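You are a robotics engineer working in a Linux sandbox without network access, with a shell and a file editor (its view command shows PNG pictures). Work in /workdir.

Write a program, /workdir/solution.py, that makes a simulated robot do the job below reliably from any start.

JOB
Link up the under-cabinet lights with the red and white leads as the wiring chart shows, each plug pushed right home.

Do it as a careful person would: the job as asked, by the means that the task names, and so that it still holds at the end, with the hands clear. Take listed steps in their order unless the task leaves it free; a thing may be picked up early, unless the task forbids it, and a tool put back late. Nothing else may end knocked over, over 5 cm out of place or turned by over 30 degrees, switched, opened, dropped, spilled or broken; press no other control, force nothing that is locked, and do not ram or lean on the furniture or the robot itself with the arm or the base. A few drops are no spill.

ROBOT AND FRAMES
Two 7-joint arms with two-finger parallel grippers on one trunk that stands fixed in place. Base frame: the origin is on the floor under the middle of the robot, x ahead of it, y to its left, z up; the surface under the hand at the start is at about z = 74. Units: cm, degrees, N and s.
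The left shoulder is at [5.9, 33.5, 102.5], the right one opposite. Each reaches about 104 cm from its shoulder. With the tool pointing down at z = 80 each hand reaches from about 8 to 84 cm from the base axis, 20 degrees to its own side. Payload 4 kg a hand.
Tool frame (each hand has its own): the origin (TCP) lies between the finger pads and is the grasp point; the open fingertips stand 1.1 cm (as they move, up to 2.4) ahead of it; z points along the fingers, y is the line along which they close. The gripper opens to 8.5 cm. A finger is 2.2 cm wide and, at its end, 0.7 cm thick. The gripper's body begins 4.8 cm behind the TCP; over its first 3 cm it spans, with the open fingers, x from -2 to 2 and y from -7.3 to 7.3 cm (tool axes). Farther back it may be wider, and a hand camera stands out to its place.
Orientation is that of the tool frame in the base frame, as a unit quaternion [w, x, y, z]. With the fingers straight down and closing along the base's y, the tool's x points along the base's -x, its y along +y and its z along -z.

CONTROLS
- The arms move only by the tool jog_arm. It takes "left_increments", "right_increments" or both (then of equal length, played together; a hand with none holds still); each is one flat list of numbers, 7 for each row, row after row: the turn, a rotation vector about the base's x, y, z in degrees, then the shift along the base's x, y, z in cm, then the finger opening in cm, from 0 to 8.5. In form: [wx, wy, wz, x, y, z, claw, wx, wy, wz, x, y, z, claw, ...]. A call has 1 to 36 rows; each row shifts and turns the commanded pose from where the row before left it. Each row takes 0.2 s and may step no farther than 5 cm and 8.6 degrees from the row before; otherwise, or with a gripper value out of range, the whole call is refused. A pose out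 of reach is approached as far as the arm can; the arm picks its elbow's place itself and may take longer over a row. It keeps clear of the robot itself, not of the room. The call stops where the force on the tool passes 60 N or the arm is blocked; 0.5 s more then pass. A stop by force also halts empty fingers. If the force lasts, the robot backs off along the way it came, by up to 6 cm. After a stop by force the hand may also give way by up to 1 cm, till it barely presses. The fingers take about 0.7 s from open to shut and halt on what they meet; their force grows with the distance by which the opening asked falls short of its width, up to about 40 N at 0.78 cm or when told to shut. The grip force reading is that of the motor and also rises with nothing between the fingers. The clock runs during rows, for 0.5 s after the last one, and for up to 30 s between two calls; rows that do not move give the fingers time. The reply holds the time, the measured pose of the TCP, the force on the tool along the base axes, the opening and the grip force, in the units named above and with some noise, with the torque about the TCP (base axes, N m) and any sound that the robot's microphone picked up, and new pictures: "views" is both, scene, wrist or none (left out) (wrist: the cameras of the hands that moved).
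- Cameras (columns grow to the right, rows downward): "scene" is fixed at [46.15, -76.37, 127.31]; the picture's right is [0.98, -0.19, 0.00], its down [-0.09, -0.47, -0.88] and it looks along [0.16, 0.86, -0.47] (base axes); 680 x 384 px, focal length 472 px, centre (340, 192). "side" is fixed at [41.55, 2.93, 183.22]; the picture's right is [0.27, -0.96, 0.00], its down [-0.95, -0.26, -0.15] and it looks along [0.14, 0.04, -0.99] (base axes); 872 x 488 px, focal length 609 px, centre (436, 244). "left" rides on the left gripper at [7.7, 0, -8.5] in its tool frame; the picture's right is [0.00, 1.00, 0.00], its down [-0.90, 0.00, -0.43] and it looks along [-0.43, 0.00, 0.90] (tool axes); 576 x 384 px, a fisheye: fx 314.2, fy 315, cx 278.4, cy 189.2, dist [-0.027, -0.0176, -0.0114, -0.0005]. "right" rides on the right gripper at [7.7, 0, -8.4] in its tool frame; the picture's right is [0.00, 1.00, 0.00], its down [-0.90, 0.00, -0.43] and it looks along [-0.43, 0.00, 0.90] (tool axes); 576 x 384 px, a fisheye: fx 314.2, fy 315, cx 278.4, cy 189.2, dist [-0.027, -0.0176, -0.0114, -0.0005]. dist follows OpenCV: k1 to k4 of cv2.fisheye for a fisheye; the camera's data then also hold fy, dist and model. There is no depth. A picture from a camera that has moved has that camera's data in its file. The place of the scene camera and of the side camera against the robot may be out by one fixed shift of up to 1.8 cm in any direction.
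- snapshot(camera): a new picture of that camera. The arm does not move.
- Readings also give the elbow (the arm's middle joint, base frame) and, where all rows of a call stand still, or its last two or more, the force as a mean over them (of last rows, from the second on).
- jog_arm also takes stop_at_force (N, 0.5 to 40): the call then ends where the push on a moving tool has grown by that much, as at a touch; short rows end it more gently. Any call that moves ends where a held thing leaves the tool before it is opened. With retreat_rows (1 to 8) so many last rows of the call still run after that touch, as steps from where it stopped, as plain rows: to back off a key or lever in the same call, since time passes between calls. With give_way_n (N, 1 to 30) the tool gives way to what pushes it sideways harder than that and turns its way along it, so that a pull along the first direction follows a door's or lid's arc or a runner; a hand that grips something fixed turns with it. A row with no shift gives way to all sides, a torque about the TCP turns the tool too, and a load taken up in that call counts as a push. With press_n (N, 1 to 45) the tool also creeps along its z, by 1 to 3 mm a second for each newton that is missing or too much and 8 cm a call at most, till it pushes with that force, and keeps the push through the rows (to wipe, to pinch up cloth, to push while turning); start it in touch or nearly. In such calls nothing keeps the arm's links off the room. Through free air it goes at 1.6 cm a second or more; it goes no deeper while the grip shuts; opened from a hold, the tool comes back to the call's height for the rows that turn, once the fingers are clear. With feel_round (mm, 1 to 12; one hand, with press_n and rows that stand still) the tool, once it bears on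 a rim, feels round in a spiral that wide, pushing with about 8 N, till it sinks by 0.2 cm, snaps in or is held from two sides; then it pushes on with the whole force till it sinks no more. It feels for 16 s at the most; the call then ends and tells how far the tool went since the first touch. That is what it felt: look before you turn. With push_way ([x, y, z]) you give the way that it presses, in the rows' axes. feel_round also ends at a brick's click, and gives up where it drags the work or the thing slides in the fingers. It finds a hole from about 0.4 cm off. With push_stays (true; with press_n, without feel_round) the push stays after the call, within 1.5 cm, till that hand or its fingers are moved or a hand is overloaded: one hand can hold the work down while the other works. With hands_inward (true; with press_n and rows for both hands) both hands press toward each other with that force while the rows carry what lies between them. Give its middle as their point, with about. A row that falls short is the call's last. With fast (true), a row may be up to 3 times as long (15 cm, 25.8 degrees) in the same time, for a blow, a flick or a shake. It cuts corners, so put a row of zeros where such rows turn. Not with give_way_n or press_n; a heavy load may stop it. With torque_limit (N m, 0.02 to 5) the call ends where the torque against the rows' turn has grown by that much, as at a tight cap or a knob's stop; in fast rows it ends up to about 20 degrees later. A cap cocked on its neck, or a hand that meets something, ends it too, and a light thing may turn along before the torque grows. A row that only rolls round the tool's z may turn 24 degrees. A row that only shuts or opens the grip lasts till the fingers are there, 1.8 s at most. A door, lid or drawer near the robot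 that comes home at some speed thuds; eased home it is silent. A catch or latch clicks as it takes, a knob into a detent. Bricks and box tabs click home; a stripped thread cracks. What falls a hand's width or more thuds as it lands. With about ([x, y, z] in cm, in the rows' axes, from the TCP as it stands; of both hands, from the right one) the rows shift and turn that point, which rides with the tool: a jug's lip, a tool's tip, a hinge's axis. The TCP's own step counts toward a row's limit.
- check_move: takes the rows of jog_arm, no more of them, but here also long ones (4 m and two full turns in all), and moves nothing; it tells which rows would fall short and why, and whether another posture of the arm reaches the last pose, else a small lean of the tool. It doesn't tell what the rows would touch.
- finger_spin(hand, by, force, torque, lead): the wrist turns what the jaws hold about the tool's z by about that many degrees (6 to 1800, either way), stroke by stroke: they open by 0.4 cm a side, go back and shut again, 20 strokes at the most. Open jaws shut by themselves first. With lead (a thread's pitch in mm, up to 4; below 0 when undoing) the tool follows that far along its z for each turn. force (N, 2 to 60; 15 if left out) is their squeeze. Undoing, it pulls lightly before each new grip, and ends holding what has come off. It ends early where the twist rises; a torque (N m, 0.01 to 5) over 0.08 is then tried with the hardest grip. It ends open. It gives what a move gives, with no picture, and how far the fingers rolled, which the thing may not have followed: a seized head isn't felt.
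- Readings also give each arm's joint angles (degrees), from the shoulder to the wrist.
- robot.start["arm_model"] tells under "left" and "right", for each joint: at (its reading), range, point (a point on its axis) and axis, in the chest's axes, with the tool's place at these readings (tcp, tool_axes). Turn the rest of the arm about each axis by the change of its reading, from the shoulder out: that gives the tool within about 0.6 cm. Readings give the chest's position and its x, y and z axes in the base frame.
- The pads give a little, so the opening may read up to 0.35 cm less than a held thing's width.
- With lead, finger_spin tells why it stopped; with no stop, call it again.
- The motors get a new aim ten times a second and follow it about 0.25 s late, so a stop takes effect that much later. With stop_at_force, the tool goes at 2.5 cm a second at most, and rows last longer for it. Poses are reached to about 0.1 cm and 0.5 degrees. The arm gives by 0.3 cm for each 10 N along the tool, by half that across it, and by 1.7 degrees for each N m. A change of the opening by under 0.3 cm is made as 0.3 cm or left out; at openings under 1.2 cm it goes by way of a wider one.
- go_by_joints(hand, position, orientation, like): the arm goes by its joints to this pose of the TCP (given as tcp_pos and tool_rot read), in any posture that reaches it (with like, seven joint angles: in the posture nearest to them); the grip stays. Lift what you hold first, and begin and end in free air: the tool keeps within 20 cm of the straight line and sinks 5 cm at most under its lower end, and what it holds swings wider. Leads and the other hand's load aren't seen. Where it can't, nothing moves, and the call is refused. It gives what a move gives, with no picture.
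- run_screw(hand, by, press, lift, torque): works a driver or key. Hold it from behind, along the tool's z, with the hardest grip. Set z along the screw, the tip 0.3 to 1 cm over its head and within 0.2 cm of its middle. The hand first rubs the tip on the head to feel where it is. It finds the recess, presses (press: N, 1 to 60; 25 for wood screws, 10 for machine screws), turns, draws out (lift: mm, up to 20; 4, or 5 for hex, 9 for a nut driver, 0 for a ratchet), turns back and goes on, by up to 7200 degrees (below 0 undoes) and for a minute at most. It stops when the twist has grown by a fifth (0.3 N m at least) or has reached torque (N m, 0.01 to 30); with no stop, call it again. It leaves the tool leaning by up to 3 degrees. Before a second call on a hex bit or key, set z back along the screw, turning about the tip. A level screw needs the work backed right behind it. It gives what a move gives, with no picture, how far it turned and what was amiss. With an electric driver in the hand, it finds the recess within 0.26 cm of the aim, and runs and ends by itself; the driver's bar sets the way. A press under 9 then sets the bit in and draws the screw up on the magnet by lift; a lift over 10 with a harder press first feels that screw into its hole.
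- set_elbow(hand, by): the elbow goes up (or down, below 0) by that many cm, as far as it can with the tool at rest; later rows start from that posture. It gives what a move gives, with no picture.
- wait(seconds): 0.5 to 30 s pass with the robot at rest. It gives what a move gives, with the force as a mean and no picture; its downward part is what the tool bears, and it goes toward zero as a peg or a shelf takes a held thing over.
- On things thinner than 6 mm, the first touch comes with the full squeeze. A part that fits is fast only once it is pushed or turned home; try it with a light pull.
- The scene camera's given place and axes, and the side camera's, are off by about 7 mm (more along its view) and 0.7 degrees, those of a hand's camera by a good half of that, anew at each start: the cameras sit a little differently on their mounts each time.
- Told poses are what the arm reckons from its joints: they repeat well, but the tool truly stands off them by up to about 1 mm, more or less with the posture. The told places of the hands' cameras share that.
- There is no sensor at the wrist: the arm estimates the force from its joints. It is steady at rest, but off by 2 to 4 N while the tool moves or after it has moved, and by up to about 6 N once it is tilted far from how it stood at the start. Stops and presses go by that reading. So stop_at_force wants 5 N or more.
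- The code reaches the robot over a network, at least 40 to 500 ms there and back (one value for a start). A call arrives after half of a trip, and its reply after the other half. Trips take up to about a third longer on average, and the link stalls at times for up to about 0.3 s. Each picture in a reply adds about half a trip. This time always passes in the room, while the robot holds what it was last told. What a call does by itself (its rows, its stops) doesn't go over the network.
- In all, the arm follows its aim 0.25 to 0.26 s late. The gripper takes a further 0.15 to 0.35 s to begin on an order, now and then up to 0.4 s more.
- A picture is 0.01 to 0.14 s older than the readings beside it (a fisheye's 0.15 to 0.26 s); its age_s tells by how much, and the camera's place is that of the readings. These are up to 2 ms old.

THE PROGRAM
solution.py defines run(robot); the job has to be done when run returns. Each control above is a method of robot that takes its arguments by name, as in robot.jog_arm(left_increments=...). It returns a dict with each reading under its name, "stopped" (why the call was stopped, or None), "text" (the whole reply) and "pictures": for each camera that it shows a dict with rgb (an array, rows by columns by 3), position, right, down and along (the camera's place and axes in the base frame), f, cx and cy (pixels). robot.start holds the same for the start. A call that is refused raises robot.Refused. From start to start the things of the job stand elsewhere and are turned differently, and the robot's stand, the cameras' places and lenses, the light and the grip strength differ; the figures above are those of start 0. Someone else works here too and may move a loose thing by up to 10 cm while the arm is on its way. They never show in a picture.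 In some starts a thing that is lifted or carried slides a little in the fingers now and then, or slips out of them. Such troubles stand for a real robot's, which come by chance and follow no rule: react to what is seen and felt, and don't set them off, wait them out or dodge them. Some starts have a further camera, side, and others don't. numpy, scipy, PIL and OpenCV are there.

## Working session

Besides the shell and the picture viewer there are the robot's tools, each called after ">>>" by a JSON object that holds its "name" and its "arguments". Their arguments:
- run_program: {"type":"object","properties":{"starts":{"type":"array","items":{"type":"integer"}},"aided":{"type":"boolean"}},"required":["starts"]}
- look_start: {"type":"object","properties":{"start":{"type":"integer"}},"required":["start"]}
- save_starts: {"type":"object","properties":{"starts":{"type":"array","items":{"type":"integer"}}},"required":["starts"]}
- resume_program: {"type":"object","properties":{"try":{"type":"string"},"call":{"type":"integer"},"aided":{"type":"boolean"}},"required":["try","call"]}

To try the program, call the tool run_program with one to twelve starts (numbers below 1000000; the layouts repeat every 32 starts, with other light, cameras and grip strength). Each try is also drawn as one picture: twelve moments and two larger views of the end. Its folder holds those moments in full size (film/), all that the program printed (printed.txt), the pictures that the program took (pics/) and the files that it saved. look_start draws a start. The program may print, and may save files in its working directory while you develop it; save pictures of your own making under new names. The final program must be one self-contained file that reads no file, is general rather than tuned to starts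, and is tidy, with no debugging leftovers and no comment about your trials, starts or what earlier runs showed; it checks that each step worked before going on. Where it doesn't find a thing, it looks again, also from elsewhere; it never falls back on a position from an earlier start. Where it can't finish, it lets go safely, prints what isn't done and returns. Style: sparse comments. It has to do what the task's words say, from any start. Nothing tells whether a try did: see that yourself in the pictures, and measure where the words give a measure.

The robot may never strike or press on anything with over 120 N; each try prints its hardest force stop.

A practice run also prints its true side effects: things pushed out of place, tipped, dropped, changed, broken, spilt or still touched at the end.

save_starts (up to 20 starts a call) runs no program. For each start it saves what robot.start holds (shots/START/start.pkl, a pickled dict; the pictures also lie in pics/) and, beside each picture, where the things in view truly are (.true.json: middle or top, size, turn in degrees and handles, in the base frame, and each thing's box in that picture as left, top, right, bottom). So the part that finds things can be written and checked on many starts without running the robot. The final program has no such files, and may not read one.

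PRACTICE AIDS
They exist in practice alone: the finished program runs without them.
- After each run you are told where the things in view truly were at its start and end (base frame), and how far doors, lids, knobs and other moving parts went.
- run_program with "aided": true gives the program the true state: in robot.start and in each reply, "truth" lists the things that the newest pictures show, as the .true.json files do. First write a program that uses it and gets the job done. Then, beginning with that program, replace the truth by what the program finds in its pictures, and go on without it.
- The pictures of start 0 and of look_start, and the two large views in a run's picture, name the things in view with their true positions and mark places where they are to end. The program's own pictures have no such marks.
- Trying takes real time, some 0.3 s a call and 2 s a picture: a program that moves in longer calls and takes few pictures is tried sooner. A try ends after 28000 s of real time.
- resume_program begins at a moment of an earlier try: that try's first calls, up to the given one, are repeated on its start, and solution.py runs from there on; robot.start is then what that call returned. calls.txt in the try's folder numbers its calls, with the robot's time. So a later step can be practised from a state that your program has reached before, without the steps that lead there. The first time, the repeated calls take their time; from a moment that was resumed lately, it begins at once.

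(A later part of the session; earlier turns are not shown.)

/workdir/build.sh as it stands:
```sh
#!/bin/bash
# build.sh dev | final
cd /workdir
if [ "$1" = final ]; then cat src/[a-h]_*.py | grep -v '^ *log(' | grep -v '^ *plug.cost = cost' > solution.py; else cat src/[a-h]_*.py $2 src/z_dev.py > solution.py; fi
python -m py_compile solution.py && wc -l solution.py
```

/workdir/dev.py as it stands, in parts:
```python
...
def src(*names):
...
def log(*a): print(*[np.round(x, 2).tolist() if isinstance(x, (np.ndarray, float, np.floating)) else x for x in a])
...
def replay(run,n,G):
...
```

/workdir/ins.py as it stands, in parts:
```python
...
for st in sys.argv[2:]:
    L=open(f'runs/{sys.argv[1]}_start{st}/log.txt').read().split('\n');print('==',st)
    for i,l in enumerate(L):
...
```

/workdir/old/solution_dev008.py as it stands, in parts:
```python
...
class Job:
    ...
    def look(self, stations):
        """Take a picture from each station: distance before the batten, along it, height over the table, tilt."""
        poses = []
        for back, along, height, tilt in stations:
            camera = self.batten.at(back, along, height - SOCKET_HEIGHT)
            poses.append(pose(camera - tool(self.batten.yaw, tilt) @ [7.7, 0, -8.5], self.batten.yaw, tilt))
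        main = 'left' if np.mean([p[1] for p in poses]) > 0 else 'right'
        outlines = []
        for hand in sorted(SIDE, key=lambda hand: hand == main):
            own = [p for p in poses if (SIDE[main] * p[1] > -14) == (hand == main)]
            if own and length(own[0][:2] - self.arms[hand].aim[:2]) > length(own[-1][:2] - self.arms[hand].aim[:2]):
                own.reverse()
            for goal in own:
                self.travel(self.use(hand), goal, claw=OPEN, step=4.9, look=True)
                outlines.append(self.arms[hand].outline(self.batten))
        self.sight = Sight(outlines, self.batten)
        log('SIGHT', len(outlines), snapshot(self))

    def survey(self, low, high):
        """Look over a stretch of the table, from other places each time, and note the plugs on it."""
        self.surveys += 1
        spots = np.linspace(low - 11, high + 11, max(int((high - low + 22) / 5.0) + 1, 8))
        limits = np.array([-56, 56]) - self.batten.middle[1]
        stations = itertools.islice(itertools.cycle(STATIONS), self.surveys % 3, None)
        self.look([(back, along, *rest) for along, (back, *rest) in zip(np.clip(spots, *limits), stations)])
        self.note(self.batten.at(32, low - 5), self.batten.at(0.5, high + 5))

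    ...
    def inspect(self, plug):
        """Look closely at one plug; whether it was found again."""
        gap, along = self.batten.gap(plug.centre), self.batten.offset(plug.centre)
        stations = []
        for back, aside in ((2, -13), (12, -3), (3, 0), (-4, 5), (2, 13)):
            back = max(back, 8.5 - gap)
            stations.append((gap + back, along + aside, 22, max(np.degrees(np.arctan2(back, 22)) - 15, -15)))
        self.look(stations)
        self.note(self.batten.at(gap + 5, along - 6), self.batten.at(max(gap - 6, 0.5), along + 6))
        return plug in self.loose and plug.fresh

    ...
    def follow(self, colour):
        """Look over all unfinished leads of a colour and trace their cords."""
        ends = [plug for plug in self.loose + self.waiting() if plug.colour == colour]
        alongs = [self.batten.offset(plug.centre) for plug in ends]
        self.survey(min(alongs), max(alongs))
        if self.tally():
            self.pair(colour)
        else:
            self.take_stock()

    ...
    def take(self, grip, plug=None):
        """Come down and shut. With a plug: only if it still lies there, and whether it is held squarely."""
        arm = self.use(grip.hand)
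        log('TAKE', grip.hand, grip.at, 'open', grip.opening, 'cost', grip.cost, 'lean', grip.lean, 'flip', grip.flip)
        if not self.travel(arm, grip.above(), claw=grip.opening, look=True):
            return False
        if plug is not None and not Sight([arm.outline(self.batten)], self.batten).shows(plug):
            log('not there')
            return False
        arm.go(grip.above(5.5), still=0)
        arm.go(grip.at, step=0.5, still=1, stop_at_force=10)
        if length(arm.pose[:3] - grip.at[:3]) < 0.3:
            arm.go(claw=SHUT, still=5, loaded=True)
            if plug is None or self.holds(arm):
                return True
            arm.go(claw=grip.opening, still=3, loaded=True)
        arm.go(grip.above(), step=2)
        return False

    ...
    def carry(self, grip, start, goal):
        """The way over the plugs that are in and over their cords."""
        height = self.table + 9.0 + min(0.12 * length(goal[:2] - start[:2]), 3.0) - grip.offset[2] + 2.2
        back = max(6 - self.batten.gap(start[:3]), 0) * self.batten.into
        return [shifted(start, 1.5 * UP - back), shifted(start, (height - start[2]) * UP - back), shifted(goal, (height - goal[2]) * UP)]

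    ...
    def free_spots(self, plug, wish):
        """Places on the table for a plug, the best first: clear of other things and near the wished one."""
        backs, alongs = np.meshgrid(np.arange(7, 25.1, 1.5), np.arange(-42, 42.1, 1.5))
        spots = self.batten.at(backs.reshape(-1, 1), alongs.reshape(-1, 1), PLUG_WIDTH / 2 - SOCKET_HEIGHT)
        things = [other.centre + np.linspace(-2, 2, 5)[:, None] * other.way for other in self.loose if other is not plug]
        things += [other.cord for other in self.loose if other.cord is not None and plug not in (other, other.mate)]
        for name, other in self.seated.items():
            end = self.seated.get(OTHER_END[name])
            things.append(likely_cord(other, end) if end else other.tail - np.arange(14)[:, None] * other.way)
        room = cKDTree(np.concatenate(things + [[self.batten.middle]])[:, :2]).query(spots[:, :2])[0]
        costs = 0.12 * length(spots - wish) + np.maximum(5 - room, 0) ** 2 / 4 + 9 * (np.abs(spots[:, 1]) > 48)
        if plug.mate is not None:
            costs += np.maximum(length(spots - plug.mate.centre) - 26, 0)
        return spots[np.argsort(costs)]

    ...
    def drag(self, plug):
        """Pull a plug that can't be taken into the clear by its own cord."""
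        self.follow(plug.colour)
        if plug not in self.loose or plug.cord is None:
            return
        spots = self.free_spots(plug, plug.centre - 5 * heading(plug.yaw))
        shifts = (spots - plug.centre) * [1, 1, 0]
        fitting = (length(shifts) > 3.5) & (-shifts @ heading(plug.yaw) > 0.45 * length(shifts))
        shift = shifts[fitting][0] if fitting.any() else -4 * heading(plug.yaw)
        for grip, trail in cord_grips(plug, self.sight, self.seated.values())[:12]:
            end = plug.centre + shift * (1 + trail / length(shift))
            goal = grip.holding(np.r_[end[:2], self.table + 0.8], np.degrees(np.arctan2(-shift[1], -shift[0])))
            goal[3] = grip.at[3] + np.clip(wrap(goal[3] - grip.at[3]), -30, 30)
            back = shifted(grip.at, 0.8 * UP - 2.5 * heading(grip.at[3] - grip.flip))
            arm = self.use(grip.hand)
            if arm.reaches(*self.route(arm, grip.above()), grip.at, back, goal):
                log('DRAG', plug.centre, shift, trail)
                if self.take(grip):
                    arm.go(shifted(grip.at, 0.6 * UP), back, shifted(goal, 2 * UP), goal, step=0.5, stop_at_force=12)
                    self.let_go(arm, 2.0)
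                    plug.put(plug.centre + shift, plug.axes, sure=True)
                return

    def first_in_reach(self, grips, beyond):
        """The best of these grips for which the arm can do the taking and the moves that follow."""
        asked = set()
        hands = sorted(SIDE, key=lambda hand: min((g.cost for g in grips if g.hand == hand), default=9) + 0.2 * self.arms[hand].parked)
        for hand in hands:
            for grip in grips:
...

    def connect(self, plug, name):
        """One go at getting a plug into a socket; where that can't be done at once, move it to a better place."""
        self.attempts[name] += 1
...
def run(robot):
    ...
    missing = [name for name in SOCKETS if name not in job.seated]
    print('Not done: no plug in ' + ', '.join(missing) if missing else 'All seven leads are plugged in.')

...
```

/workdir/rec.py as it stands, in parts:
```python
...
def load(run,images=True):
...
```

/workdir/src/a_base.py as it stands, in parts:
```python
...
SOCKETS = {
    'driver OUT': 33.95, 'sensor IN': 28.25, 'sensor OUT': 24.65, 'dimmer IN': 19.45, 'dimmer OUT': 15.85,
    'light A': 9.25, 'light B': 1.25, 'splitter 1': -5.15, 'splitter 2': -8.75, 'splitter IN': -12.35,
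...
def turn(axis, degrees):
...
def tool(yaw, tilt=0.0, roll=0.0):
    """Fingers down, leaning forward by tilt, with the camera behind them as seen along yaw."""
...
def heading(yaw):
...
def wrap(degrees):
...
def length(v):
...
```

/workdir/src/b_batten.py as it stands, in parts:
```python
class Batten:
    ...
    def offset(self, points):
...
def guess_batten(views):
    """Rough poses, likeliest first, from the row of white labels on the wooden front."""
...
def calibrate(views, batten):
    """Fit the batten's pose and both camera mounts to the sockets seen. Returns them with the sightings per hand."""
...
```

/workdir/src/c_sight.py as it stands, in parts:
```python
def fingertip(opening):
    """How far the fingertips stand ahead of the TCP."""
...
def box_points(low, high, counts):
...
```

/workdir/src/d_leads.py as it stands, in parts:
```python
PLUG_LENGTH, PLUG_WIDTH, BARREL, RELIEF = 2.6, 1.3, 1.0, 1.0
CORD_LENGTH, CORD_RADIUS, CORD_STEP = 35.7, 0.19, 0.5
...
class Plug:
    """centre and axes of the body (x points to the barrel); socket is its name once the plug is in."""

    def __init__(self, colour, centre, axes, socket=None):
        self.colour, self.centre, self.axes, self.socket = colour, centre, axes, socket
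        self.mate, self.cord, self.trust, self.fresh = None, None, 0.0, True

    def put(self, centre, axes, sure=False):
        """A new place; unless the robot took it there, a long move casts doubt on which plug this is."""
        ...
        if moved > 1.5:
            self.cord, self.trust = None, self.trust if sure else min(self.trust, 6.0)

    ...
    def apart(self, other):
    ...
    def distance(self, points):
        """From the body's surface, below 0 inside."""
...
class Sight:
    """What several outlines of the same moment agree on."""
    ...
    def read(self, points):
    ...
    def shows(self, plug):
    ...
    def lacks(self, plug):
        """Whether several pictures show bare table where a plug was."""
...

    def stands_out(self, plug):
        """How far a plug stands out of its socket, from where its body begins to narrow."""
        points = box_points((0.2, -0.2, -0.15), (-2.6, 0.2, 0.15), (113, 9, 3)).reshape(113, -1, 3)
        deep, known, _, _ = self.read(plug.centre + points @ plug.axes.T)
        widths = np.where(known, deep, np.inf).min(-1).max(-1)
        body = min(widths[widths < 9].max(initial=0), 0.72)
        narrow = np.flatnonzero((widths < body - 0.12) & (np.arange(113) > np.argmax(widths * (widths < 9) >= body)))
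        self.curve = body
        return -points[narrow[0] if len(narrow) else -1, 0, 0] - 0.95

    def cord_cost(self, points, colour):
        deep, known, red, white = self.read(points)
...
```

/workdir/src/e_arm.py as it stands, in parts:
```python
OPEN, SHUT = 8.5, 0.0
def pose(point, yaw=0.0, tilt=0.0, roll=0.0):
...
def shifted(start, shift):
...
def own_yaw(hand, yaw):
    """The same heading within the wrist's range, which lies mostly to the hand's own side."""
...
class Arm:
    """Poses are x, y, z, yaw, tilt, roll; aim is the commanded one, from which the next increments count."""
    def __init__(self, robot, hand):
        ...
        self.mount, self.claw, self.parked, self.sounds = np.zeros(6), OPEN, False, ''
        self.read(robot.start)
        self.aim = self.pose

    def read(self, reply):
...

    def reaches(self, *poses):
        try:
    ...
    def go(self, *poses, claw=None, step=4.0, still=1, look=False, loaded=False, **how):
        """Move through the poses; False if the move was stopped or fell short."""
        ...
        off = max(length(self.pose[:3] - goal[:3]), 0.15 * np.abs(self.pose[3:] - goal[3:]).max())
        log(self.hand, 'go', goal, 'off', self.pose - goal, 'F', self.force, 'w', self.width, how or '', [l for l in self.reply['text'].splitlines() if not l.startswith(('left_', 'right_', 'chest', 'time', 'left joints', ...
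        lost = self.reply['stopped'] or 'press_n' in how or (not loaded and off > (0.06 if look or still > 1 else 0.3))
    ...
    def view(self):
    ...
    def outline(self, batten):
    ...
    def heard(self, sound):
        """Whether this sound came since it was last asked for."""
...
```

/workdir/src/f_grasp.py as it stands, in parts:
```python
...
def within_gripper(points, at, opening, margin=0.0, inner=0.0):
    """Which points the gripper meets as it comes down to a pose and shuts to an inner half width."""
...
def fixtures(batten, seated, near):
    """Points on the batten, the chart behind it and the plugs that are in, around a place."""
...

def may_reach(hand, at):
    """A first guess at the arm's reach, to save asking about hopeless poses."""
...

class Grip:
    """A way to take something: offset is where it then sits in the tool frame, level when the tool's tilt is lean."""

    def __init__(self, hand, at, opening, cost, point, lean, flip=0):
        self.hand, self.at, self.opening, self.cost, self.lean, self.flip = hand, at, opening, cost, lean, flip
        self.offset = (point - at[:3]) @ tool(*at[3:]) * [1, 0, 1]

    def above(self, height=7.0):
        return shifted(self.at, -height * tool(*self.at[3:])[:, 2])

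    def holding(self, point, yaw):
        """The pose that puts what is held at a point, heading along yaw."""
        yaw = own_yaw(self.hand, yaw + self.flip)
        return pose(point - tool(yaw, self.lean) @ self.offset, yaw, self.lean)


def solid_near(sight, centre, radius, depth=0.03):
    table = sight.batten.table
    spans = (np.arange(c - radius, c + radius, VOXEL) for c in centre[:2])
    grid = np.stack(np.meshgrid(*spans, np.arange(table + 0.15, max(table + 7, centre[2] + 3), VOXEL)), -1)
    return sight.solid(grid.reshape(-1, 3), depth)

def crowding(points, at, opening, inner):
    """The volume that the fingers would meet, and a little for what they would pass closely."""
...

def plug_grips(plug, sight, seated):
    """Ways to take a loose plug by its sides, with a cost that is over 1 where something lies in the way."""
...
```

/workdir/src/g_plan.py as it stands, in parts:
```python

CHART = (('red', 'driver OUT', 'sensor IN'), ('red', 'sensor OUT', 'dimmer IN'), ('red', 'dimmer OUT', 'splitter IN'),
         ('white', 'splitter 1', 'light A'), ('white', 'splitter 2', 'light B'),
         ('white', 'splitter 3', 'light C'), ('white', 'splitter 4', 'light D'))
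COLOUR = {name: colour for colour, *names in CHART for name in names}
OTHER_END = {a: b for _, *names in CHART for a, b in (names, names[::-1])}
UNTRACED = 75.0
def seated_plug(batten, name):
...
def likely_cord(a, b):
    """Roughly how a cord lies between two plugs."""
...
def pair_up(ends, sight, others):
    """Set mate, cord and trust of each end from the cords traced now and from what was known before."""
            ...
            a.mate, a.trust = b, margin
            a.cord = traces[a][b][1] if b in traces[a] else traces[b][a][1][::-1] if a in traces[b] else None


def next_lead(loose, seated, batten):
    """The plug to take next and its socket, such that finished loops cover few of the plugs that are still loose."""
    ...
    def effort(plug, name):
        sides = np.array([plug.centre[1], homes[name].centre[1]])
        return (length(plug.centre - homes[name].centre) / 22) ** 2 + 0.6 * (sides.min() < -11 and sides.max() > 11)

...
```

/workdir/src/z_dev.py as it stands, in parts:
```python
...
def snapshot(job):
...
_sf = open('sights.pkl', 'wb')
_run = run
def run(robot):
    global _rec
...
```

```bash
cd /workdir; python - <<'E'
s=open('src/d_leads.py').read()
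old=s[s.index("    def stands_out(self"):s.index("    def cord_cost(self")]
new='''    def stands_out(self, plug):
        """How far a plug stands out of its socket, from where its body begins to narrow."""
        backs = np.arange(-0.2, 2.6, 0.025)
        points = box_points((0, -0.2, -0.15), (0, 0.2, 0.15), (1, 9, 3)) - backs[:, None, None] * [1, 0, 0]
        deep, known, _, _ = self.read(plug.centre + points @ plug.axes.T)
        widths = (np.where(known, deep, 9).min(-1) * known.any(-1)).max(-1)
        wide = np.flatnonzero(widths > min(widths.max(), 0.78) - 0.12)
        return backs[wide[-1]] - 1.0

'''
s=s.replace(old,new)
s=s.replace('''        self.mate, self.cord, self.trust, self.fresh = None, None, 0.0, True
''','''        self.mate, self.cord, self.trust, self.fresh = None, None, 0.0, True
        self.home, self.misses, self.drags, self.presses = False, 0, 0, 0
''')
s=s.replace('''    """centre and axes of the body (x points to the barrel); socket is its name once the plug is in."""''','''    """centre and axes of the body (x points to the barrel); socket is named once it is in, home once it is fast."""''')
s=s.replace('''            self.cord, self.trust = None, self.trust if sure else min(self.trust, 6.0)''','''            self.cord, self.misses = None, 0
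            self.trust = self.trust if sure else min(self.trust, 6.0)''')
open('src/d_leads.py','w').write(s)

s=open('src/e_arm.py').read()
s=s.replace('''        self.read(robot.start)
        self.aim = self.pose
''','''        model = robot.start['arm_model'][hand]
        shoulder, elbow, wrist = np.array(model['point'])[1::2]
        self.shoulder = robot.start['chest position'] + shoulder @ np.array(robot.start['chest axes'])
        self.span, self.hand_length = length(elbow - shoulder) + length(wrist - elbow), length(wrist - model['tcp'])
        self.read(robot.start)
        self.aim = self.pose
''')
s=s.replace('''    def reaches(self, *poses):''','''    def ease(self, at):
        """Roughly how many cm a pose lies within reach, by the stretch of the arm and the turn of the wrist."""
        out = at[:3] - self.hand_length * tool(*at[3:])[:, 2] - self.shoulder
        slack, side = self.span - length(out), SIDE[self.hand]
        least_yaw = side * np.degrees(np.arctan2(out[1], out[0])) - 11 * np.sqrt(max(slack, 0))
        return min(slack, (side * at[3] - least_yaw) / 6 + 0.5, (205 - side * at[3]) / 6)

    def reaches(self, *poses):''')
s=s.replace('''        log(self.hand, 'go', goal, 'off', self.pose - goal, 'F', self.force, 'w', self.width, how or '', [l for l in self.reply['text'].splitlines() if not l.startswith(('left_', 'right_', 'chest', 'time', 'left joints', 'right joints', 'Pictures'))] or '')''',
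'''        log(self.hand, 'go', goal, 'off', self.pose - goal, 'F', self.force, 'w', self.width, how or '', [l[:110] for l in self.reply['text'].splitlines() if not l.startswith(('left_', 'right_', 'chest', 'time', 'left joints', 'right joints', 'Pictures', 'stops so'))] or '')''')
open('src/e_arm.py','w').write(s)

s=open('src/f_grasp.py').read()
old=s[s.index("def may_reach("):s.index("class Grip:")]
s=s.replace(old,'')
old=s[s.index("class Grip:"):s.index("def solid_near(")]
new='''class Grip:
    """A way to take something: offset is where it then sits in the tool frame, level when the tool's tilt is lean."""

    def __init__(self, arm, at, opening, cost, point, lean=0, flip=0, slide=None):
        self.arm, self.opening, self.cost, self.lean, self.flip, self.slide = arm, opening, cost, lean, flip, slide
        self.at = pose(at[:3], own_yaw(arm.hand, at[3]), at[4])
        self.offset = (point - at[:3]) @ tool(*at[3:]) * [1, 0, 1]

    def above(self, height=7.0):
        return shifted(self.at, -height * tool(*self.at[3:])[:, 2])

    def holding(self, point, yaw):
        """The pose that puts what is held at a point, heading along yaw."""
        yaw = own_yaw(self.arm.hand, yaw + self.flip)
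        return pose(point - tool(yaw, self.lean) @ self.offset, yaw, self.lean)

    def held(self):
        return self.arm.pose[:3] + self.arm.axes @ self.offset


'''
s=s.replace(old,new)
old=s[s.index("def plug_grips("):]
new='''def plug_grips(plug, sight, seated, arms):
    """Ways to take a plug by its sides, with a cost that is over 1 where something lies in the way."""
    table, pitch = sight.batten.table, np.degrees(np.arcsin(plug.way[2]))
    fixed = fixtures(sight.batten, seated, plug.centre)
    others = solid_near(sight, plug.centre, 5.0)
    ahead, beside, over = ((others - plug.centre) @ turn('z', plug.yaw)).T
    foreign = (plug.distance(others) > 0.3) & (np.abs(beside) > 0.9)
    hooked = (foreign & (np.abs(ahead - 2) < 1) & (np.abs(beside) < 1.6) & (over > 0.05)).sum() > 3
    slide = 0.2 * UP - 2.4 * heading(plug.yaw) if hooked and sight.batten.gap(plug.tail - 2.4 * plug.way) > 2 else None
    others, grips = others[foreign], []
    for flip, skew, lean, (clear, ignored), (back, aside, play) in itertools.product(
            (0, 180), (0, -12, 12, -24, 24), (7, 0, 15, 24), ((0.2, 0.25), (0.42, 0.78)),
            ((0.3, 0, 0.65), (0.3, 0, 0.35), (0.3, 0.25, 0.55), (0.3, -0.25, 0.55), (0.9, 0, 0.35), (0.0, 0, 0.35))):
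        tilt = lean + (-pitch if flip else pitch)
        opening = PLUG_WIDTH / np.cos(np.radians(skew)) + 2.2 * np.tan(np.radians(abs(skew))) + 2 * play
        tip = plug.centre - back * plug.way + aside * heading(plug.yaw + 90)
        tip[2] = max(tip[2] - 0.35, table + clear + 1.1 * abs(np.sin(np.radians(tilt))))
        axes = tool(plug.yaw + flip + skew, tilt)
        at = pose(tip - fingertip(PLUG_WIDTH) * axes[:, 2], plug.yaw + flip + skew, tilt)
        if abs(tilt) > 40 or within_gripper(fixed, at, opening, 0.2).any():
            continue
        cost = 12 * crowding(others[others[:, 2] > table + ignored], at, opening, 0.0)
        cost += 0.008 * (abs(skew) + abs(lean - 7)) + 0.0005 * abs(skew) * lean
        cost += 0.1 * (0.65 - play) + 0.15 * abs(back - 0.3) + 0.03 * (clear > 0.3)
        grips += [Grip(arm, at, opening, cost, plug.centre, lean, flip, slide) for arm in arms]
    return grips


def cord_grips(plug, sight, seated, arms):
    """Ways to pinch a plug's own cord, each with the length of cord between the fingers and the plug's centre."""
    table, grips = sight.batten.table, {}
    for index in range(2, min(len(plug.cord) - 3, 44), 2):
        point, way = plug.cord[index], plug.cord[index - 2] - plug.cord[index + 2]
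        if sight.batten.gap(point) > 29 or abs(way[2]) > 0.6 * length(way):
            continue
        others, fixed = solid_near(sight, point, 3.3), fixtures(sight.batten, seated, point)
        own = np.concatenate([np.linspace(a, b, 4) for a, b in zip(plug.cord, plug.cord[1:index + 10])])
        others = others[cKDTree(own * [1, 1, 0.6]).query(others * [1, 1, 0.6])[0] > 0.42]
        for flip, skew, opening in itertools.product((0, 180), (0, -20, 20), (2.0, 1.5)):
            yaw = np.degrees(np.arctan2(way[1], way[0])) + flip + skew
            at = pose([*point[:2], max(point[2] - 0.4, table + 0.05) + fingertip(0)], yaw)
            if within_gripper(fixed, at, opening, 0.2).any():
                continue
            cost = 12 * crowding(others, at, opening, -1.0) + 0.03 * index + 0.01 * abs(skew) + 0.2 * (2.0 - opening)
            grips.update({Grip(arm, at, opening, cost, point, flip=flip): index * CORD_STEP + 2.3 for arm in arms})
    return grips
'''
s=s.replace(old,new)
open('src/f_grasp.py','w').write(s)

s=open('src/g_plan.py').read()
s=s.replace('''            a.cord = traces[a][b][1] if b in traces[a] else traces[b][a][1][::-1] if a in traces[b] else None
''','''            out, back = traces[a].get(b, (np.inf,)), traces[b].get(a, (np.inf,))
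            if min(out[0], back[0]) < UNTRACED:
                a.cord = out[1] if out[0] < back[0] + 10 else back[1][::-1]
            else:
                a.cord = traces[a].get(None, (0, None))[1]
''')
s=s.replace('''        return (length(plug.centre - homes[name].centre) / 22) ** 2 + 0.6 * (sides.min() < -11 and sides.max() > 11)''','''        across = sides.min() < -11 and sides.max() > 11
        return (length(plug.centre - homes[name].centre) / 22) ** 2 + 0.6 * across + max(plug.drags - 1, 0)''')
open('src/g_plan.py','w').write(s)
E
cat > src/h_job.py <<'E'


CAMERA = np.array([7.7, 0.0, -8.5])
# Camera stations for a survey: distance before the batten, height over the table, tilt.
STATIONS = ((30.0, 26.0, -8.0), (20.0, 25.0, -8.0), (10.0, 23.0, -6.0))
SAG = 0.1


class Job:
    def __init__(self, robot):
        self.arms = {hand: Arm(robot, hand) for hand in SIDE}
        self.batten, self.sight, self.table = None, None, TABLE_GUESS
        self.loose, self.seated = [], {}
        self.surveys, self.rewirings, self.checked = 0, 0, False

    # Getting about

    def route(self, arm, goal):
        safe = self.table + 11.0
        up = [shifted(p, (safe - p[2]) * UP) if p[2] < safe - 0.5 else None for p in (arm.aim, goal)]
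        return [p for p in (*up, goal) if p is not None]

    def travel(self, arm, goal, **how):
        return arm.go(*self.route(arm, goal), **how)

    def park(self, arm):
        if not arm.parked:
            self.travel(arm, pose([50, 45 * SIDE[arm.hand], self.table + 21]))
            arm.parked = True

    def use(self, hand):
        self.park(self.arms['left' if hand == 'right' else 'right'])
        return self.arms[hand]

    # Looking

    def find_batten(self):
        for x, y, z in ((55, 22, 22), (50, 30, 28), (58, 16, 25)):
            views = []
            for hand, arm in self.arms.items():
                self.travel(arm, pose([x, y * SIDE[hand], self.table + z]), claw=OPEN, look=True)
                views.append(arm.view())
            guesses = guess_batten(views)
            views = [view for hand in SIDE for view in self.socket_views(hand, guesses[0])] if guesses else []
            for guess in guesses:
                batten, mounts, counts = calibrate(views, guess)
                log('batten', batten.middle, batten.yaw, counts)
                if min(counts.values()) >= 18:
                    self.batten, self.table = batten, batten.table
                    for hand, arm in self.arms.items():
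                        arm.mount = mounts[hand]
                    return True
        return False

    def socket_views(self, hand, batten):
        arm, side = self.use(hand), SIDE[hand]
        for back, aside, up, yaw, tilt, roll in ((7, 0, 4, 0, 15, 0), (9, 0, 7, 35, 15, 0), (9, 0, 7, -20, 15, 0),
                                                 (4, 0, 8, 0, -5, 0), (9, 0, 7, 0, 30, 0), (9, -3, 8, 0, 15, 20),
                                                 (9, 3, 8, 0, 15, -20)):
            arm.go(pose(batten.at(back, 2 + 18 * side + aside, up), batten.yaw + side * yaw, tilt, roll), look=True)
            yield arm.view()

    def station(self, arm, back, along, height, tilt):
        """The pose that puts the camera there, turned outward and then drawn back until it is in easy reach."""
        for k in range(16):
            yaw = self.batten.yaw + SIDE[arm.hand] * min(10 * k, 60)
            camera = self.batten.at(back + 1.5 * max(k - 6, 0), along, height - SOCKET_HEIGHT)
            at = pose(camera - tool(yaw, tilt) @ CAMERA, yaw, tilt)
            if arm.ease(at) > 1.8:
                break
        return at

    def look(self, stations):
        """Take a picture from each station: distance before the batten, along it, height over the table, tilt."""
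        sides = [self.batten.at(back, along)[1] for back, along, _, _ in stations]
        main = 'left' if np.mean(sides) > 0 else 'right'
        outlines = []
        for hand in sorted(SIDE, key=lambda hand: hand == main):
            arm = self.arms[hand]
            own = [self.station(arm, *s) for s, y in zip(stations, sides) if (SIDE[main] * y > -9) == (hand == main)]
            if own and length(own[0][:2] - arm.aim[:2]) > length(own[-1][:2] - arm.aim[:2]):
                own.reverse()
            for goal in own:
                self.travel(self.use(hand), goal, claw=OPEN, step=4.9, look=True)
                outlines.append(arm.outline(self.batten))
        self.sight = Sight(outlines, self.batten)
        log('SIGHT', len(outlines), snapshot(self))

    def survey(self, low=-44, high=44):
        """Look over a stretch of the table, from other places each time, and note the plugs on it."""
        self.surveys += 1
        spots = np.linspace(low - 11, high + 11, max(int((high - low + 22) / 5.0) + 1, 8))
        limits = np.array([-58, 58]) - self.batten.middle[1]
        stations = itertools.islice(itertools.cycle(STATIONS), self.surveys % 3, None)
        self.look([(back, along, *rest) for along, (back, *rest) in zip(np.clip(spots, *limits), stations)])
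        self.note(self.batten.at(32, low - 6), self.batten.at(0.5, high + 6))

    def inspect(self, plug):
        """Look closely at one plug; whether it was found again."""
        gap, along = self.batten.gap(plug.centre), self.batten.offset(plug.centre)
        stations = []
        for back, aside in ((2, -13), (12, -3), (3, 0), (-4, 5), (2, 13)):
            back = max(back, 8.5 - gap)
            stations.append((gap + back, along + aside, 22, max(np.degrees(np.arctan2(back, 22)) - 15, -15)))
        self.look(stations)
        self.note(self.batten.at(gap + 5, along - 6), self.batten.at(max(gap - 6, 0.5), along + 6))
        return plug in self.loose and plug.fresh

    def note(self, corner, opposite):
        """Bring the lists of plugs up to date with those now seen between two corners."""
        for plug in [plug for plug in self.seated.values() if self.sight.lacks(plug)]:
            log('UNSEATED', plug.socket)
            self.unseat(plug)
        low, high = np.minimum(corner, opposite), np.maximum(corner, opposite)
        low[2], high[2] = self.table + 0.65, self.table + 6.5
        old, found = self.loose, self.sight.plugs(low, high, self.seated.values())
        gone = [self.sight.lacks(plug) for plug in old]
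        costs = np.full((len(old), len(found)), 1e3)
        for (i, was), (j, now) in itertools.product(enumerate(old), enumerate(found)):
            if was.colour == now.colour and (gone[i] or was.apart(now) < 3):
                costs[i, j] = np.sqrt(was.apart(now) + 0.5)
        matches = {i: j for i, j in zip(*linear_sum_assignment(costs)) if costs[i, j] < 1e3}
        self.loose = [plug for j, plug in enumerate(found) if j not in matches.values()]
        for i, plug in enumerate(old):
            plug.fresh = i in matches
            if plug.fresh:
                plug.put(found[matches[i]].centre, found[matches[i]].axes)
            if plug.fresh or not (gone[i] or any(other.distance(plug.centre) < 0.3 for other in found)):
                self.loose.append(plug)
        log('found', [(p.colour[0], *np.round([*p.centre[:2], p.centre[2] - self.table, p.yaw, p.cost], 2).tolist()) for p in sorted(found, key=lambda p: -p.centre[1])], 'gone', sum(gone), 'loose', len(self.loose), 'TALLY' if not self.tally() else '')

    def seat(self, plug, name):
        home = seated_plug(self.batten, name)
        plug.put(home.centre, home.axes, sure=True)
        plug.socket, self.seated[name] = name, plug
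        self.loose.remove(plug)

    def unseat(self, plug):
        self.loose.append(self.seated.pop(plug.socket))
        plug.socket, plug.home, plug.presses = None, False, 0

    def waiting(self):
        """The plugs that are in while the socket at the other end of their link is empty."""
        return [plug for name, plug in self.seated.items() if OTHER_END[name] not in self.seated]

    def tally(self):
        return collections.Counter(p.colour for p in (*self.loose, *self.seated.values())) == collections.Counter(COLOUR.values())

    def pair(self, colour):
        ends = [plug for plug in self.loose + self.waiting() if plug.colour == colour]
        pair_up(ends, self.sight, self.loose)
        log('pairs', [(*np.round(p.centre[:2], 1).tolist(), ends.index(p.mate) if p.mate in ends else None, round(float(min(p.trust, 99)))) for p in ends])

    def take_stock(self):
        for _ in range(2):
            self.survey()
            if self.tally():
                break
        for colour in ('red', 'white'):
            self.pair(colour)

    def follow(self, colour):
        """Look over all unfinished leads of a colour and trace their cords."""
        alongs = [self.batten.offset(plug.centre) for plug in self.loose + self.waiting() if plug.colour == colour]
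        self.survey(min(alongs), max(alongs))
        if self.tally():
            self.pair(colour)
        else:
            self.take_stock()

    def review(self):
        """With every socket filled: whether each plug is home and each cord leads where the chart says."""
        self.look([(4, along, 23, -12) for along in np.arange(-42, 43, 6)])
        log('OUT', np.array([self.sight.stands_out(self.seated[name]) for name in SOCKETS]))
        for plug in list(self.seated.values()):
            if self.sight.lacks(plug):
                self.unseat(plug)
            elif self.sight.stands_out(plug) > (0.5 if plug.presses else 0.25):
                plug.home = False
        if self.loose:
            self.take_stock()
        if not all(name in self.seated and self.seated[name].home for name in SOCKETS):
            return False
        self.survey()
        for colour in ('red', 'white'):
            pair_up([plug for plug in self.seated.values() if plug.colour == colour], self.sight, [])
        log('WIRING', [(a, self.seated[a].mate.socket, round(float(min(self.seated[a].trust, 99)))) for _, a, b in CHART if a in self.seated and self.seated[a].mate])
        return len(self.seated) == len(SOCKETS)

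    # Handling

    def take(self, grip, plug=None):
        """Come down and shut. With a plug: only if it still lies there, and whether it is held squarely."""
        arm = self.use(grip.arm.hand)
        log('TAKE', arm.hand, grip.at, 'open', grip.opening, 'cost', grip.cost, 'lean', grip.lean, 'flip', grip.flip, 'slide' if grip.slide is not None else '')
        if not self.travel(arm, grip.above(), claw=grip.opening, look=True):
            return False
        if plug is not None and not Sight([arm.outline(self.batten)], self.batten).shows(plug):
            log('NOT THERE')
            return False
        arm.go(grip.above(5.5), still=0)
        arm.go(grip.at, step=0.5, still=1, stop_at_force=10)
        if length(arm.pose[:3] - grip.at[:3]) < 0.3:
            arm.go(claw=SHUT, still=5, loaded=True)
            if plug is None or self.holds(arm):
                return True
            arm.go(claw=grip.opening, still=3, loaded=True)
        log('MISSED')
        arm.go(grip.above(), step=2)
        return False

    def pick_up(self, grip, plug):
        """Take a loose plug and draw its barrel out from under any cord that lies over it."""
        if not self.take(grip, plug):
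            plug.misses += 1
            return False
        if grip.slide is not None:
            grip.arm.go(shifted(grip.arm.aim, grip.slide), step=0.4, stop_at_force=10)
        return True

    def holds(self, arm):
        return abs(arm.width - PLUG_WIDTH) < 0.22

    def let_go(self, arm, opening=2.3):
        arm.go(claw=opening, still=4, loaded=True)
        arm.go(shifted(arm.aim, -2 * arm.axes[:, 2]), step=1, still=0, loaded=True)
        arm.go(shifted(arm.aim, -5 * arm.axes[:, 2]), step=2.5, still=2)

    def carry(self, grip, start, goal):
        """The way over the plugs that are in and over their cords."""
        height = self.table + 9.0 + min(0.12 * length(goal[:2] - start[:2]), 3.0) - grip.offset[2] + 2.2
        out, back = (max(gap - self.batten.gap(p[:3]), 0) * self.batten.into for gap, p in ((6, start), (5.5, goal)))
        return [shifted(start, 1.5 * UP - out), shifted(start, (height - start[2]) * UP - out),
                shifted(goal, (height - goal[2]) * UP - back)]

    def before(self, grip, name, back):
        return grip.holding(self.batten.at(PLUG_LENGTH / 2 + back, SOCKETS[name], SAG), self.batten.yaw)

    def short_of_home(self, grip):
        return self.batten.gap(grip.held()) - PLUG_LENGTH / 2

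    def push(self, grip, force):
        """Push the held plug straight in, up to a force; whether it snapped home."""
        reach = self.short_of_home(grip) + 0.07 * force
        grip.arm.go(shifted(grip.arm.aim, reach * self.batten.into), step=0.15, still=2, loaded=True, stop_at_force=force)
        log('pushed', force, self.short_of_home(grip))
        return grip.arm.heard('snap')

    def insert(self, grip, plug, name):
        """Carry the plug to its socket and push it home; whether it is in, if only part of the way."""
        arm, ready = grip.arm, self.before(grip, name, 1.8)
        way = self.carry(grip, arm.aim, ready)
        arm.go(*way[:2], step=1.5, look=True)
        if not self.holds(arm) or not arm.go(way[2], step=2) and not self.holds(arm):
            return False
        arm.go(ready, step=0.5, look=True, stop_at_force=12)
        if not self.holds(arm) or length(arm.pose[:3] - ready[:3]) > 0.5:
            return False
        arm.go(self.before(grip, name, 1.4), step=0.3, still=2)
        arm.heard('snap')
        snapped = self.push(grip, 9)
        if self.holds(arm) and not snapped and self.short_of_home(grip) > 0.85:
            arm.go(still=2, press_n=25, feel_round=6, push_way=[float(value) for value in self.batten.into])
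            snapped = arm.heard('snap')
            log('FELT', self.short_of_home(grip))
        if self.holds(arm) and (snapped or self.short_of_home(grip) < 0.85):
            plug.home = self.push(grip, 30) or snapped or self.holds(arm) and self.push(grip, 40)
            return plug.home or self.short_of_home(grip) < 0.5
        return False

    def take_seated(self, plug):
        """Grip a plug that is in a socket, squarely; the grip, or None."""
        self.inspect(plug)
        if plug.socket is None:
            return None
        standing = Plug(plug.colour, plug.centre - np.clip(self.sight.stands_out(plug), 0, 1) * plug.way, plug.axes)
        grips = plug_grips(standing, self.sight, [other for other in self.seated.values() if other is not plug], self.arms.values())
        square = [g for g in grips if abs(wrap(g.at[3] - plug.yaw)) < 1 and abs((g.at[:3] - plug.centre) @ self.batten.along) < 0.1]
        grip = self.first_in_reach(square, lambda grip: [shifted(grip.at, 2.2 * self.batten.into)])
        return grip if grip is not None and self.take(grip, standing) else None

    def press(self, plug):
        """Push a plug that is only part of the way in right home."""
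        log('PRESS', plug.socket)
        plug.presses += 1
        grip = self.take_seated(plug)
        if grip is not None:
            grip.arm.heard('snap')
            plug.home = self.push(grip, 30) or self.push(grip, 40) or self.short_of_home(grip) < 0.1
            self.let_go(grip.arm)

    def unplug(self, plug):
        log('UNPLUG', plug.socket)
        grip = self.take_seated(plug)
        if grip is not None:
            grip.arm.go(shifted(grip.arm.aim, -3 * self.batten.into), step=0.2, loaded=True)
            self.unseat(plug)
            self.put_down(grip, plug, plug.centre - 12 * plug.way)

    def free_spots(self, plug, wish):
        """Places on the table for a plug, the best first: clear of other things and near the wished one."""
        backs, alongs = np.meshgrid(np.arange(7, 25.1, 1.5), np.arange(-42, 42.1, 1.5))
        spots = self.batten.at(backs.reshape(-1, 1), alongs.reshape(-1, 1), PLUG_WIDTH / 2 - SOCKET_HEIGHT)
        things = [other.spine for other in self.loose if other is not plug]
        things += [other.cord for other in self.loose if other.cord is not None and plug not in (other, other.mate)]
        for name, other in self.seated.items():
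            end = self.seated.get(OTHER_END[name])
            things.append(likely_cord(other, end) if end else other.tail - np.arange(14)[:, None] * other.way)
        room = cKDTree(np.concatenate(things + [[self.batten.middle]])[:, :2]).query(spots[:, :2])[0]
        costs = 0.12 * length((spots - wish)[:, :2]) + np.maximum(5.5 - room, 0) ** 2 / 4 + 9 * (np.abs(spots[:, 1]) > 48)
        if plug.mate is not None:
            costs += np.maximum(length(spots - plug.mate.centre) - 26, 0)
        return spots[np.argsort(costs)]

    def put_down(self, grip, plug, wish):
        arm = grip.arm
        if self.holds(arm) and self.batten.gap(grip.held()) < 3.5:
            arm.go(shifted(arm.aim, -1.5 * self.batten.into), step=0.3, loaded=True)
        if self.holds(arm):
            goals = (grip.holding(spot, self.batten.yaw) for spot in self.free_spots(plug, wish)[:150:3])
            goals = (goal for goal in goals if arm.ease(goal) > 1 and arm.reaches(*self.carry(grip, arm.aim, goal), goal))
            goal = next(goals, grip.at if self.batten.gap(grip.at[:3]) > 4 else shifted(grip.at, -8 * self.batten.into - 3 * UP))
            log('PUT', goal)
            arm.go(*self.carry(grip, arm.aim, goal), shifted(goal, 2.5 * UP), step=2)
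            arm.go(goal, step=0.4, stop_at_force=6)
        if self.holds(arm):
            plug.put(grip.held(), turn('z', arm.pose[3] - grip.flip), sure=True)
        log('DROPPED' if not self.holds(arm) else 'down')
        self.let_go(arm, 3.0)

    def drag(self, plug):
        """Pull a plug that can't be taken into the clear by its own cord."""
        plug.drags, plug.misses = plug.drags + 1, 0
        self.follow(plug.colour)
        if plug not in self.loose or plug.cord is None:
            log('NO CORD')
            return
        way = heading(plug.yaw)
        shifts = (self.free_spots(plug, plug.centre - 5 * way) - plug.centre) * [1, 1, 0]
        fitting = (length(shifts) > 3.5) & (-shifts @ way > 0.45 * length(shifts))
        shift = shifts[fitting][0] if fitting.any() else -4 * way
        trails = cord_grips(plug, self.sight, self.seated.values(), self.arms.values())

        def pull(grip):
            end = plug.centre + shift * (1 + trails[grip] / length(shift))
            goal = grip.holding(np.r_[end[:2], self.table + 0.8], np.degrees(np.arctan2(-shift[1], -shift[0])))
            goal[3] = grip.at[3] + np.clip(wrap(goal[3] - grip.at[3]), -30, 30)
            back = shifted(grip.at, 0.8 * UP - 2.5 * heading(grip.at[3] - grip.flip))
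            return [shifted(grip.at, 0.6 * UP), back, shifted(goal, 2 * UP), goal]

        grip = self.first_in_reach(trails, pull)
        log('DRAG', plug.centre, shift, trails.get(grip))
        if grip is not None and self.take(grip):
            grip.arm.go(*pull(grip), step=0.5, stop_at_force=12)
            self.let_go(grip.arm, 2.0)
            plug.put(plug.centre + shift, plug.axes, sure=True)

    def first_in_reach(self, grips, beyond):
        """The best of these grips for which the arm can do the taking and the moves that follow."""
        ranks = {}
        for grip in grips:
            ease = min(grip.arm.ease(at) for at in (grip.at, *beyond(grip)))
            if ease > 0.5:
                ranks[grip] = grip.cost + 0.2 * grip.arm.parked + 0.15 * max(2.5 - ease, 0)
        asked = set()
        for grip in sorted(ranks, key=ranks.get):
            kind = grip.arm, round(grip.at[3]), grip.lean
            if kind not in asked and len(asked) < 24:
                asked.add(kind)
                arm = self.use(grip.arm.hand)
                if arm.reaches(*self.route(arm, grip.above()), grip.at, *beyond(grip)):
                    return grip
        return None

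    def connect(self, plug, name):
        """One go at getting a plug into a socket; where that can't be done at once, move it to a better place."""
        grips = plug_grips(plug, self.sight, self.seated.values(), self.arms.values()) if plug.misses < 2 else []
        log('CONNECT', name, plug.centre, plug.yaw, np.degrees(plug.way[2]), 'best', min((g.cost for g in grips), default=None))
        grips = [grip for grip in grips if grip.cost < 1.2 + 0.6 * plug.drags]
        to_socket = lambda grip: [*self.carry(grip, grip.at, self.before(grip, name, 1.8)), self.before(grip, name, -1.5)]
        direct = self.first_in_reach([grip for grip in grips if not grip.flip], to_socket)
        grip = direct or self.first_in_reach(grips, lambda grip: [])
        if grip is None:
            self.drag(plug)
        elif self.pick_up(grip, plug):
            if direct and self.insert(grip, plug, name):
                self.let_go(grip.arm)
                self.seat(plug, name)
                log('SEATED', name, plug.home)
                return
            wish, side = self.batten.at(13, SOCKETS[name]), SIDE[grip.arm.hand]
            wish[1] = side * max(side * wish[1], -6)
            self.put_down(grip, plug, wish)

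    def step(self):
        log('STEP', save(self))
        unsure = [plug for plug in self.seated.values() if not plug.home]
        if unsure:
            self.press(unsure[0]) if unsure[0].presses < 2 else self.unplug(unsure[0])
            return
        if len(self.seated) == len(SOCKETS):
            self.checked = self.review()
            return
        if self.waiting():
            self.follow(self.waiting()[0].colour)
        if self.waiting():
            plug, name = self.waiting()[0].mate, OTHER_END[self.waiting()[0].socket]
        else:
            plug, name = next_lead(self.loose, self.seated, self.batten)
        if plug in self.loose and self.inspect(plug):
            self.connect(plug, name)
        else:
            self.take_stock()

    def work(self):
        self.take_stock()
        for _ in range(45):
            if not self.checked:
                self.step()


def run(robot):
    job = Job(robot)
    if job.find_batten():
        job.work()
    for arm in job.arms.values():
        job.park(arm)
    missing = [name for name in SOCKETS if name not in job.seated or not job.seated[name].home]
    print('Not done: no plug is home in ' + ', '.join(missing) if missing else 'All seven leads are plugged in.')
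E
python - <<'E'
s=open('/workdir/src/z_dev.py').read()
s=s.replace("_run = run\n",'''_jf = open('jobs.pkl', 'wb')
def save(job):
    plugs = [*job.loose, *job.seated.values()]
    rows = [{k: (plugs.index(v) if v in plugs else None) if k == 'mate' else v for k, v in p.__dict__.items()} for p in plugs]
    arms = {h: {k: v for k, v in a.__dict__.items() if k not in ('robot', 'reply')} for h, a in job.arms.items()}
    _pk.dump((_rec.n, rows, arms, np.r_[job.batten.middle, job.batten.yaw], job.surveys), _jf); _jf.flush()
    return ''
_run = run
''')
open('/workdir/src/z_dev.py','w').write(s)
E
./build.sh dev
cat > t6.py <<'E'
from dev import *
exec(src('a','b','c','d','e','f','g','h'))
class R: start=pickle.load(open('shots/0/start.pkl','rb'))
job=Job(R);S,b,loose,seated=replay('008_start7',179,globals());job.batten=b;job.table=b.table;job.sight=S
for y in (-9,-3,3,10,20,40,48,56):
    a=job.arms['left'];print(y,[np.round(job.station(a,bk,y-b.middle[1],h,t)[:5]).tolist() for bk,h,t in (STATIONS[0],STATIONS[2],(4,23,-12))])
F=S.plugs(np.array([52,-3,74.6]),np.array([64,9,80]),seated);p=F[0];print(p.centre,p.yaw,p.cost)
t=time.time();G=plug_grips(p,S,seated,job.arms.values());print(len(G),G[0].slide,time.time()-t)
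job.use=lambda h:job.arms[h];Arm.reaches=lambda *a:True
name='splitter IN';self=job;t=time.time()
g=job.first_in_reach([g for g in G if not g.flip and g.cost<1.2],lambda grip: [*self.carry(grip, grip.at, self.before(grip, name, 1.8)), self.before(grip, name, -1.5)]);print(g.arm.hand,g.at,g.lean,g.cost,time.time()-t)
E
python t6.py
```

```text
1274 solution.py
-9 [[49.0, -9.0, 90.0, 0.0, -8.0], [64.0, -3.0, 88.0, 60.0, -6.0], [64.0, -4.0, 87.0, 60.0, -12.0]]
-3 [[49.0, -3.0, 90.0, 0.0, -8.0], [67.0, 2.0, 88.0, 50.0, -6.0], [67.0, 2.0, 87.0, 60.0, -12.0]]
3 [[49.0, 3.0, 90.0, 0.0, -8.0], [68.0, 7.0, 88.0, 40.0, -6.0], [68.0, 8.0, 87.0, 60.0, -12.0]]
10 [[49.0, 10.0, 90.0, 0.0, -8.0], [69.0, 12.0, 88.0, 20.0, -6.0], [71.0, 15.0, 87.0, 60.0, -12.0]]
20 [[49.0, 20.0, 90.0, 0.0, -8.0], [69.0, 20.0, 88.0, 0.0, -6.0], [71.0, 25.0, 87.0, 60.0, -12.0]]
40 [[49.0, 40.0, 90.0, 0.0, -8.0], [69.0, 40.0, 88.0, 0.0, -6.0], [70.0, 45.0, 87.0, 60.0, -12.0]]
48 [[49.0, 48.0, 90.0, 0.0, -8.0], [69.0, 48.0, 88.0, 0.0, -6.0], [67.0, 53.0, 87.0, 60.0, -12.0]]
56 [[49.0, 56.0, 90.0, 0.0, -8.0], [67.0, 61.0, 88.0, 50.0, -6.0], [64.0, 61.0, 87.0, 60.0, -12.0]]
[58.35915473  3.14773637 74.61363942] -66.29747850199999 0.05849706222427353
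936 [-0.96477138  2.19754777  0.2       ] 0.2084798812866211
right [ 57.98677626   3.99593678  76.78588087 -66.2974785   15.
   0.        ] 15 0.064 0.11379098892211914
```

```bash
cd /workdir; python - <<'E'
s=open('src/h_job.py').read()
s=s.replace('''        for k in range(16):
            yaw = self.batten.yaw + SIDE[arm.hand] * min(10 * k, 60)
            camera = self.batten.at(back + 1.5 * max(k - 6, 0), along, height - SOCKET_HEIGHT)''','''        for k in range(20):
            yaw = self.batten.yaw + SIDE[arm.hand] * min(10 * k, 80)
            camera = self.batten.at(back + 1.5 * max(k - 8, 0), along, height - SOCKET_HEIGHT)''')
s=s.replace('''        way = self.carry(grip, arm.aim, ready)
        arm.go(*way[:2], step=1.5, look=True)
        if not self.holds(arm) or not arm.go(way[2], step=2) and not self.holds(arm):
            return False
        arm.go(ready, step=0.5, look=True, stop_at_force=12)
''','''        arm.go(*self.carry(grip, arm.aim, ready), step=1.7)
        if self.holds(arm):
            arm.go(ready, step=0.5, look=True, stop_at_force=12)
''')
s=s.replace("(4, along, 23, -12)","(5, along, 23, -12)")
open('src/h_job.py','w').write(s)
E
./build.sh dev; cat > ev.sh <<'E'
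#!/bin/bash
# ev.sh RUN [starts]: compact event summary
r=$1; shift
for d in $(if [ $# = 0 ]; then ls -d runs/${r}_start*; else for s in "$@"; do echo runs/${r}_start$s; done; fi); do
python - $d <<'P'
import sys,re
L=open(sys.argv[1]+'/log.txt').read().split('\n');out=[]
for l in L:
    m=re.match(r'\[(\d+) \d+\] (.*)',l)
    if not m:
        if 'Error' in l: out.append(l)
        continue
    n,t=m.groups()
    if t.startswith('SEATED'): out.append('.' if 'True' in t else f'{n}:nosnap')
    elif re.match('DRAG|PUT|PRESS|UNPLUG|UNSEATED|MISSED|NOT THERE|NO CORD|DROPPED|FELT',t): out.append(f' {n}:'+(t[:9] if t.startswith('FELT') else 'DRAG0' if t.startswith('DRAG') and t.endswith('None') else t.split(' [')[0].replace(' ','_'))+' ')
    elif 'TALLY' in t: out.append(f' {n}:T ')
    elif 'heard: pop' in t: out.append(f' {n}:pop ')
    elif 'thud' in t: out.append(f' {n}:thud ')
    elif 'left the tool' in t: out.append(f' {n}:slip ')
    elif 'blocked' in t: out.append(f' {n}:blocked ')
    elif t.startswith('OUT'): v=eval(t[4:]);out.append(f' OUT {min(v)}..{max(v)}')
    elif t.startswith('WIRING'):
        v=eval(t[7:]);ok=[b for a,b,c in v]==['sensor IN','dimmer IN','splitter IN','light A','light B','light C','light D'];out.append(f' WIRING {"ok" if ok else v} {min(c for a,b,c in v)}')
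print(sys.argv[1][5:],L[-2].split(']')[0]+']',re.sub(' +',' ',''.join(out)))
P
done
E
chmod +x ev.sh
```

```text
1272 solution.py
```

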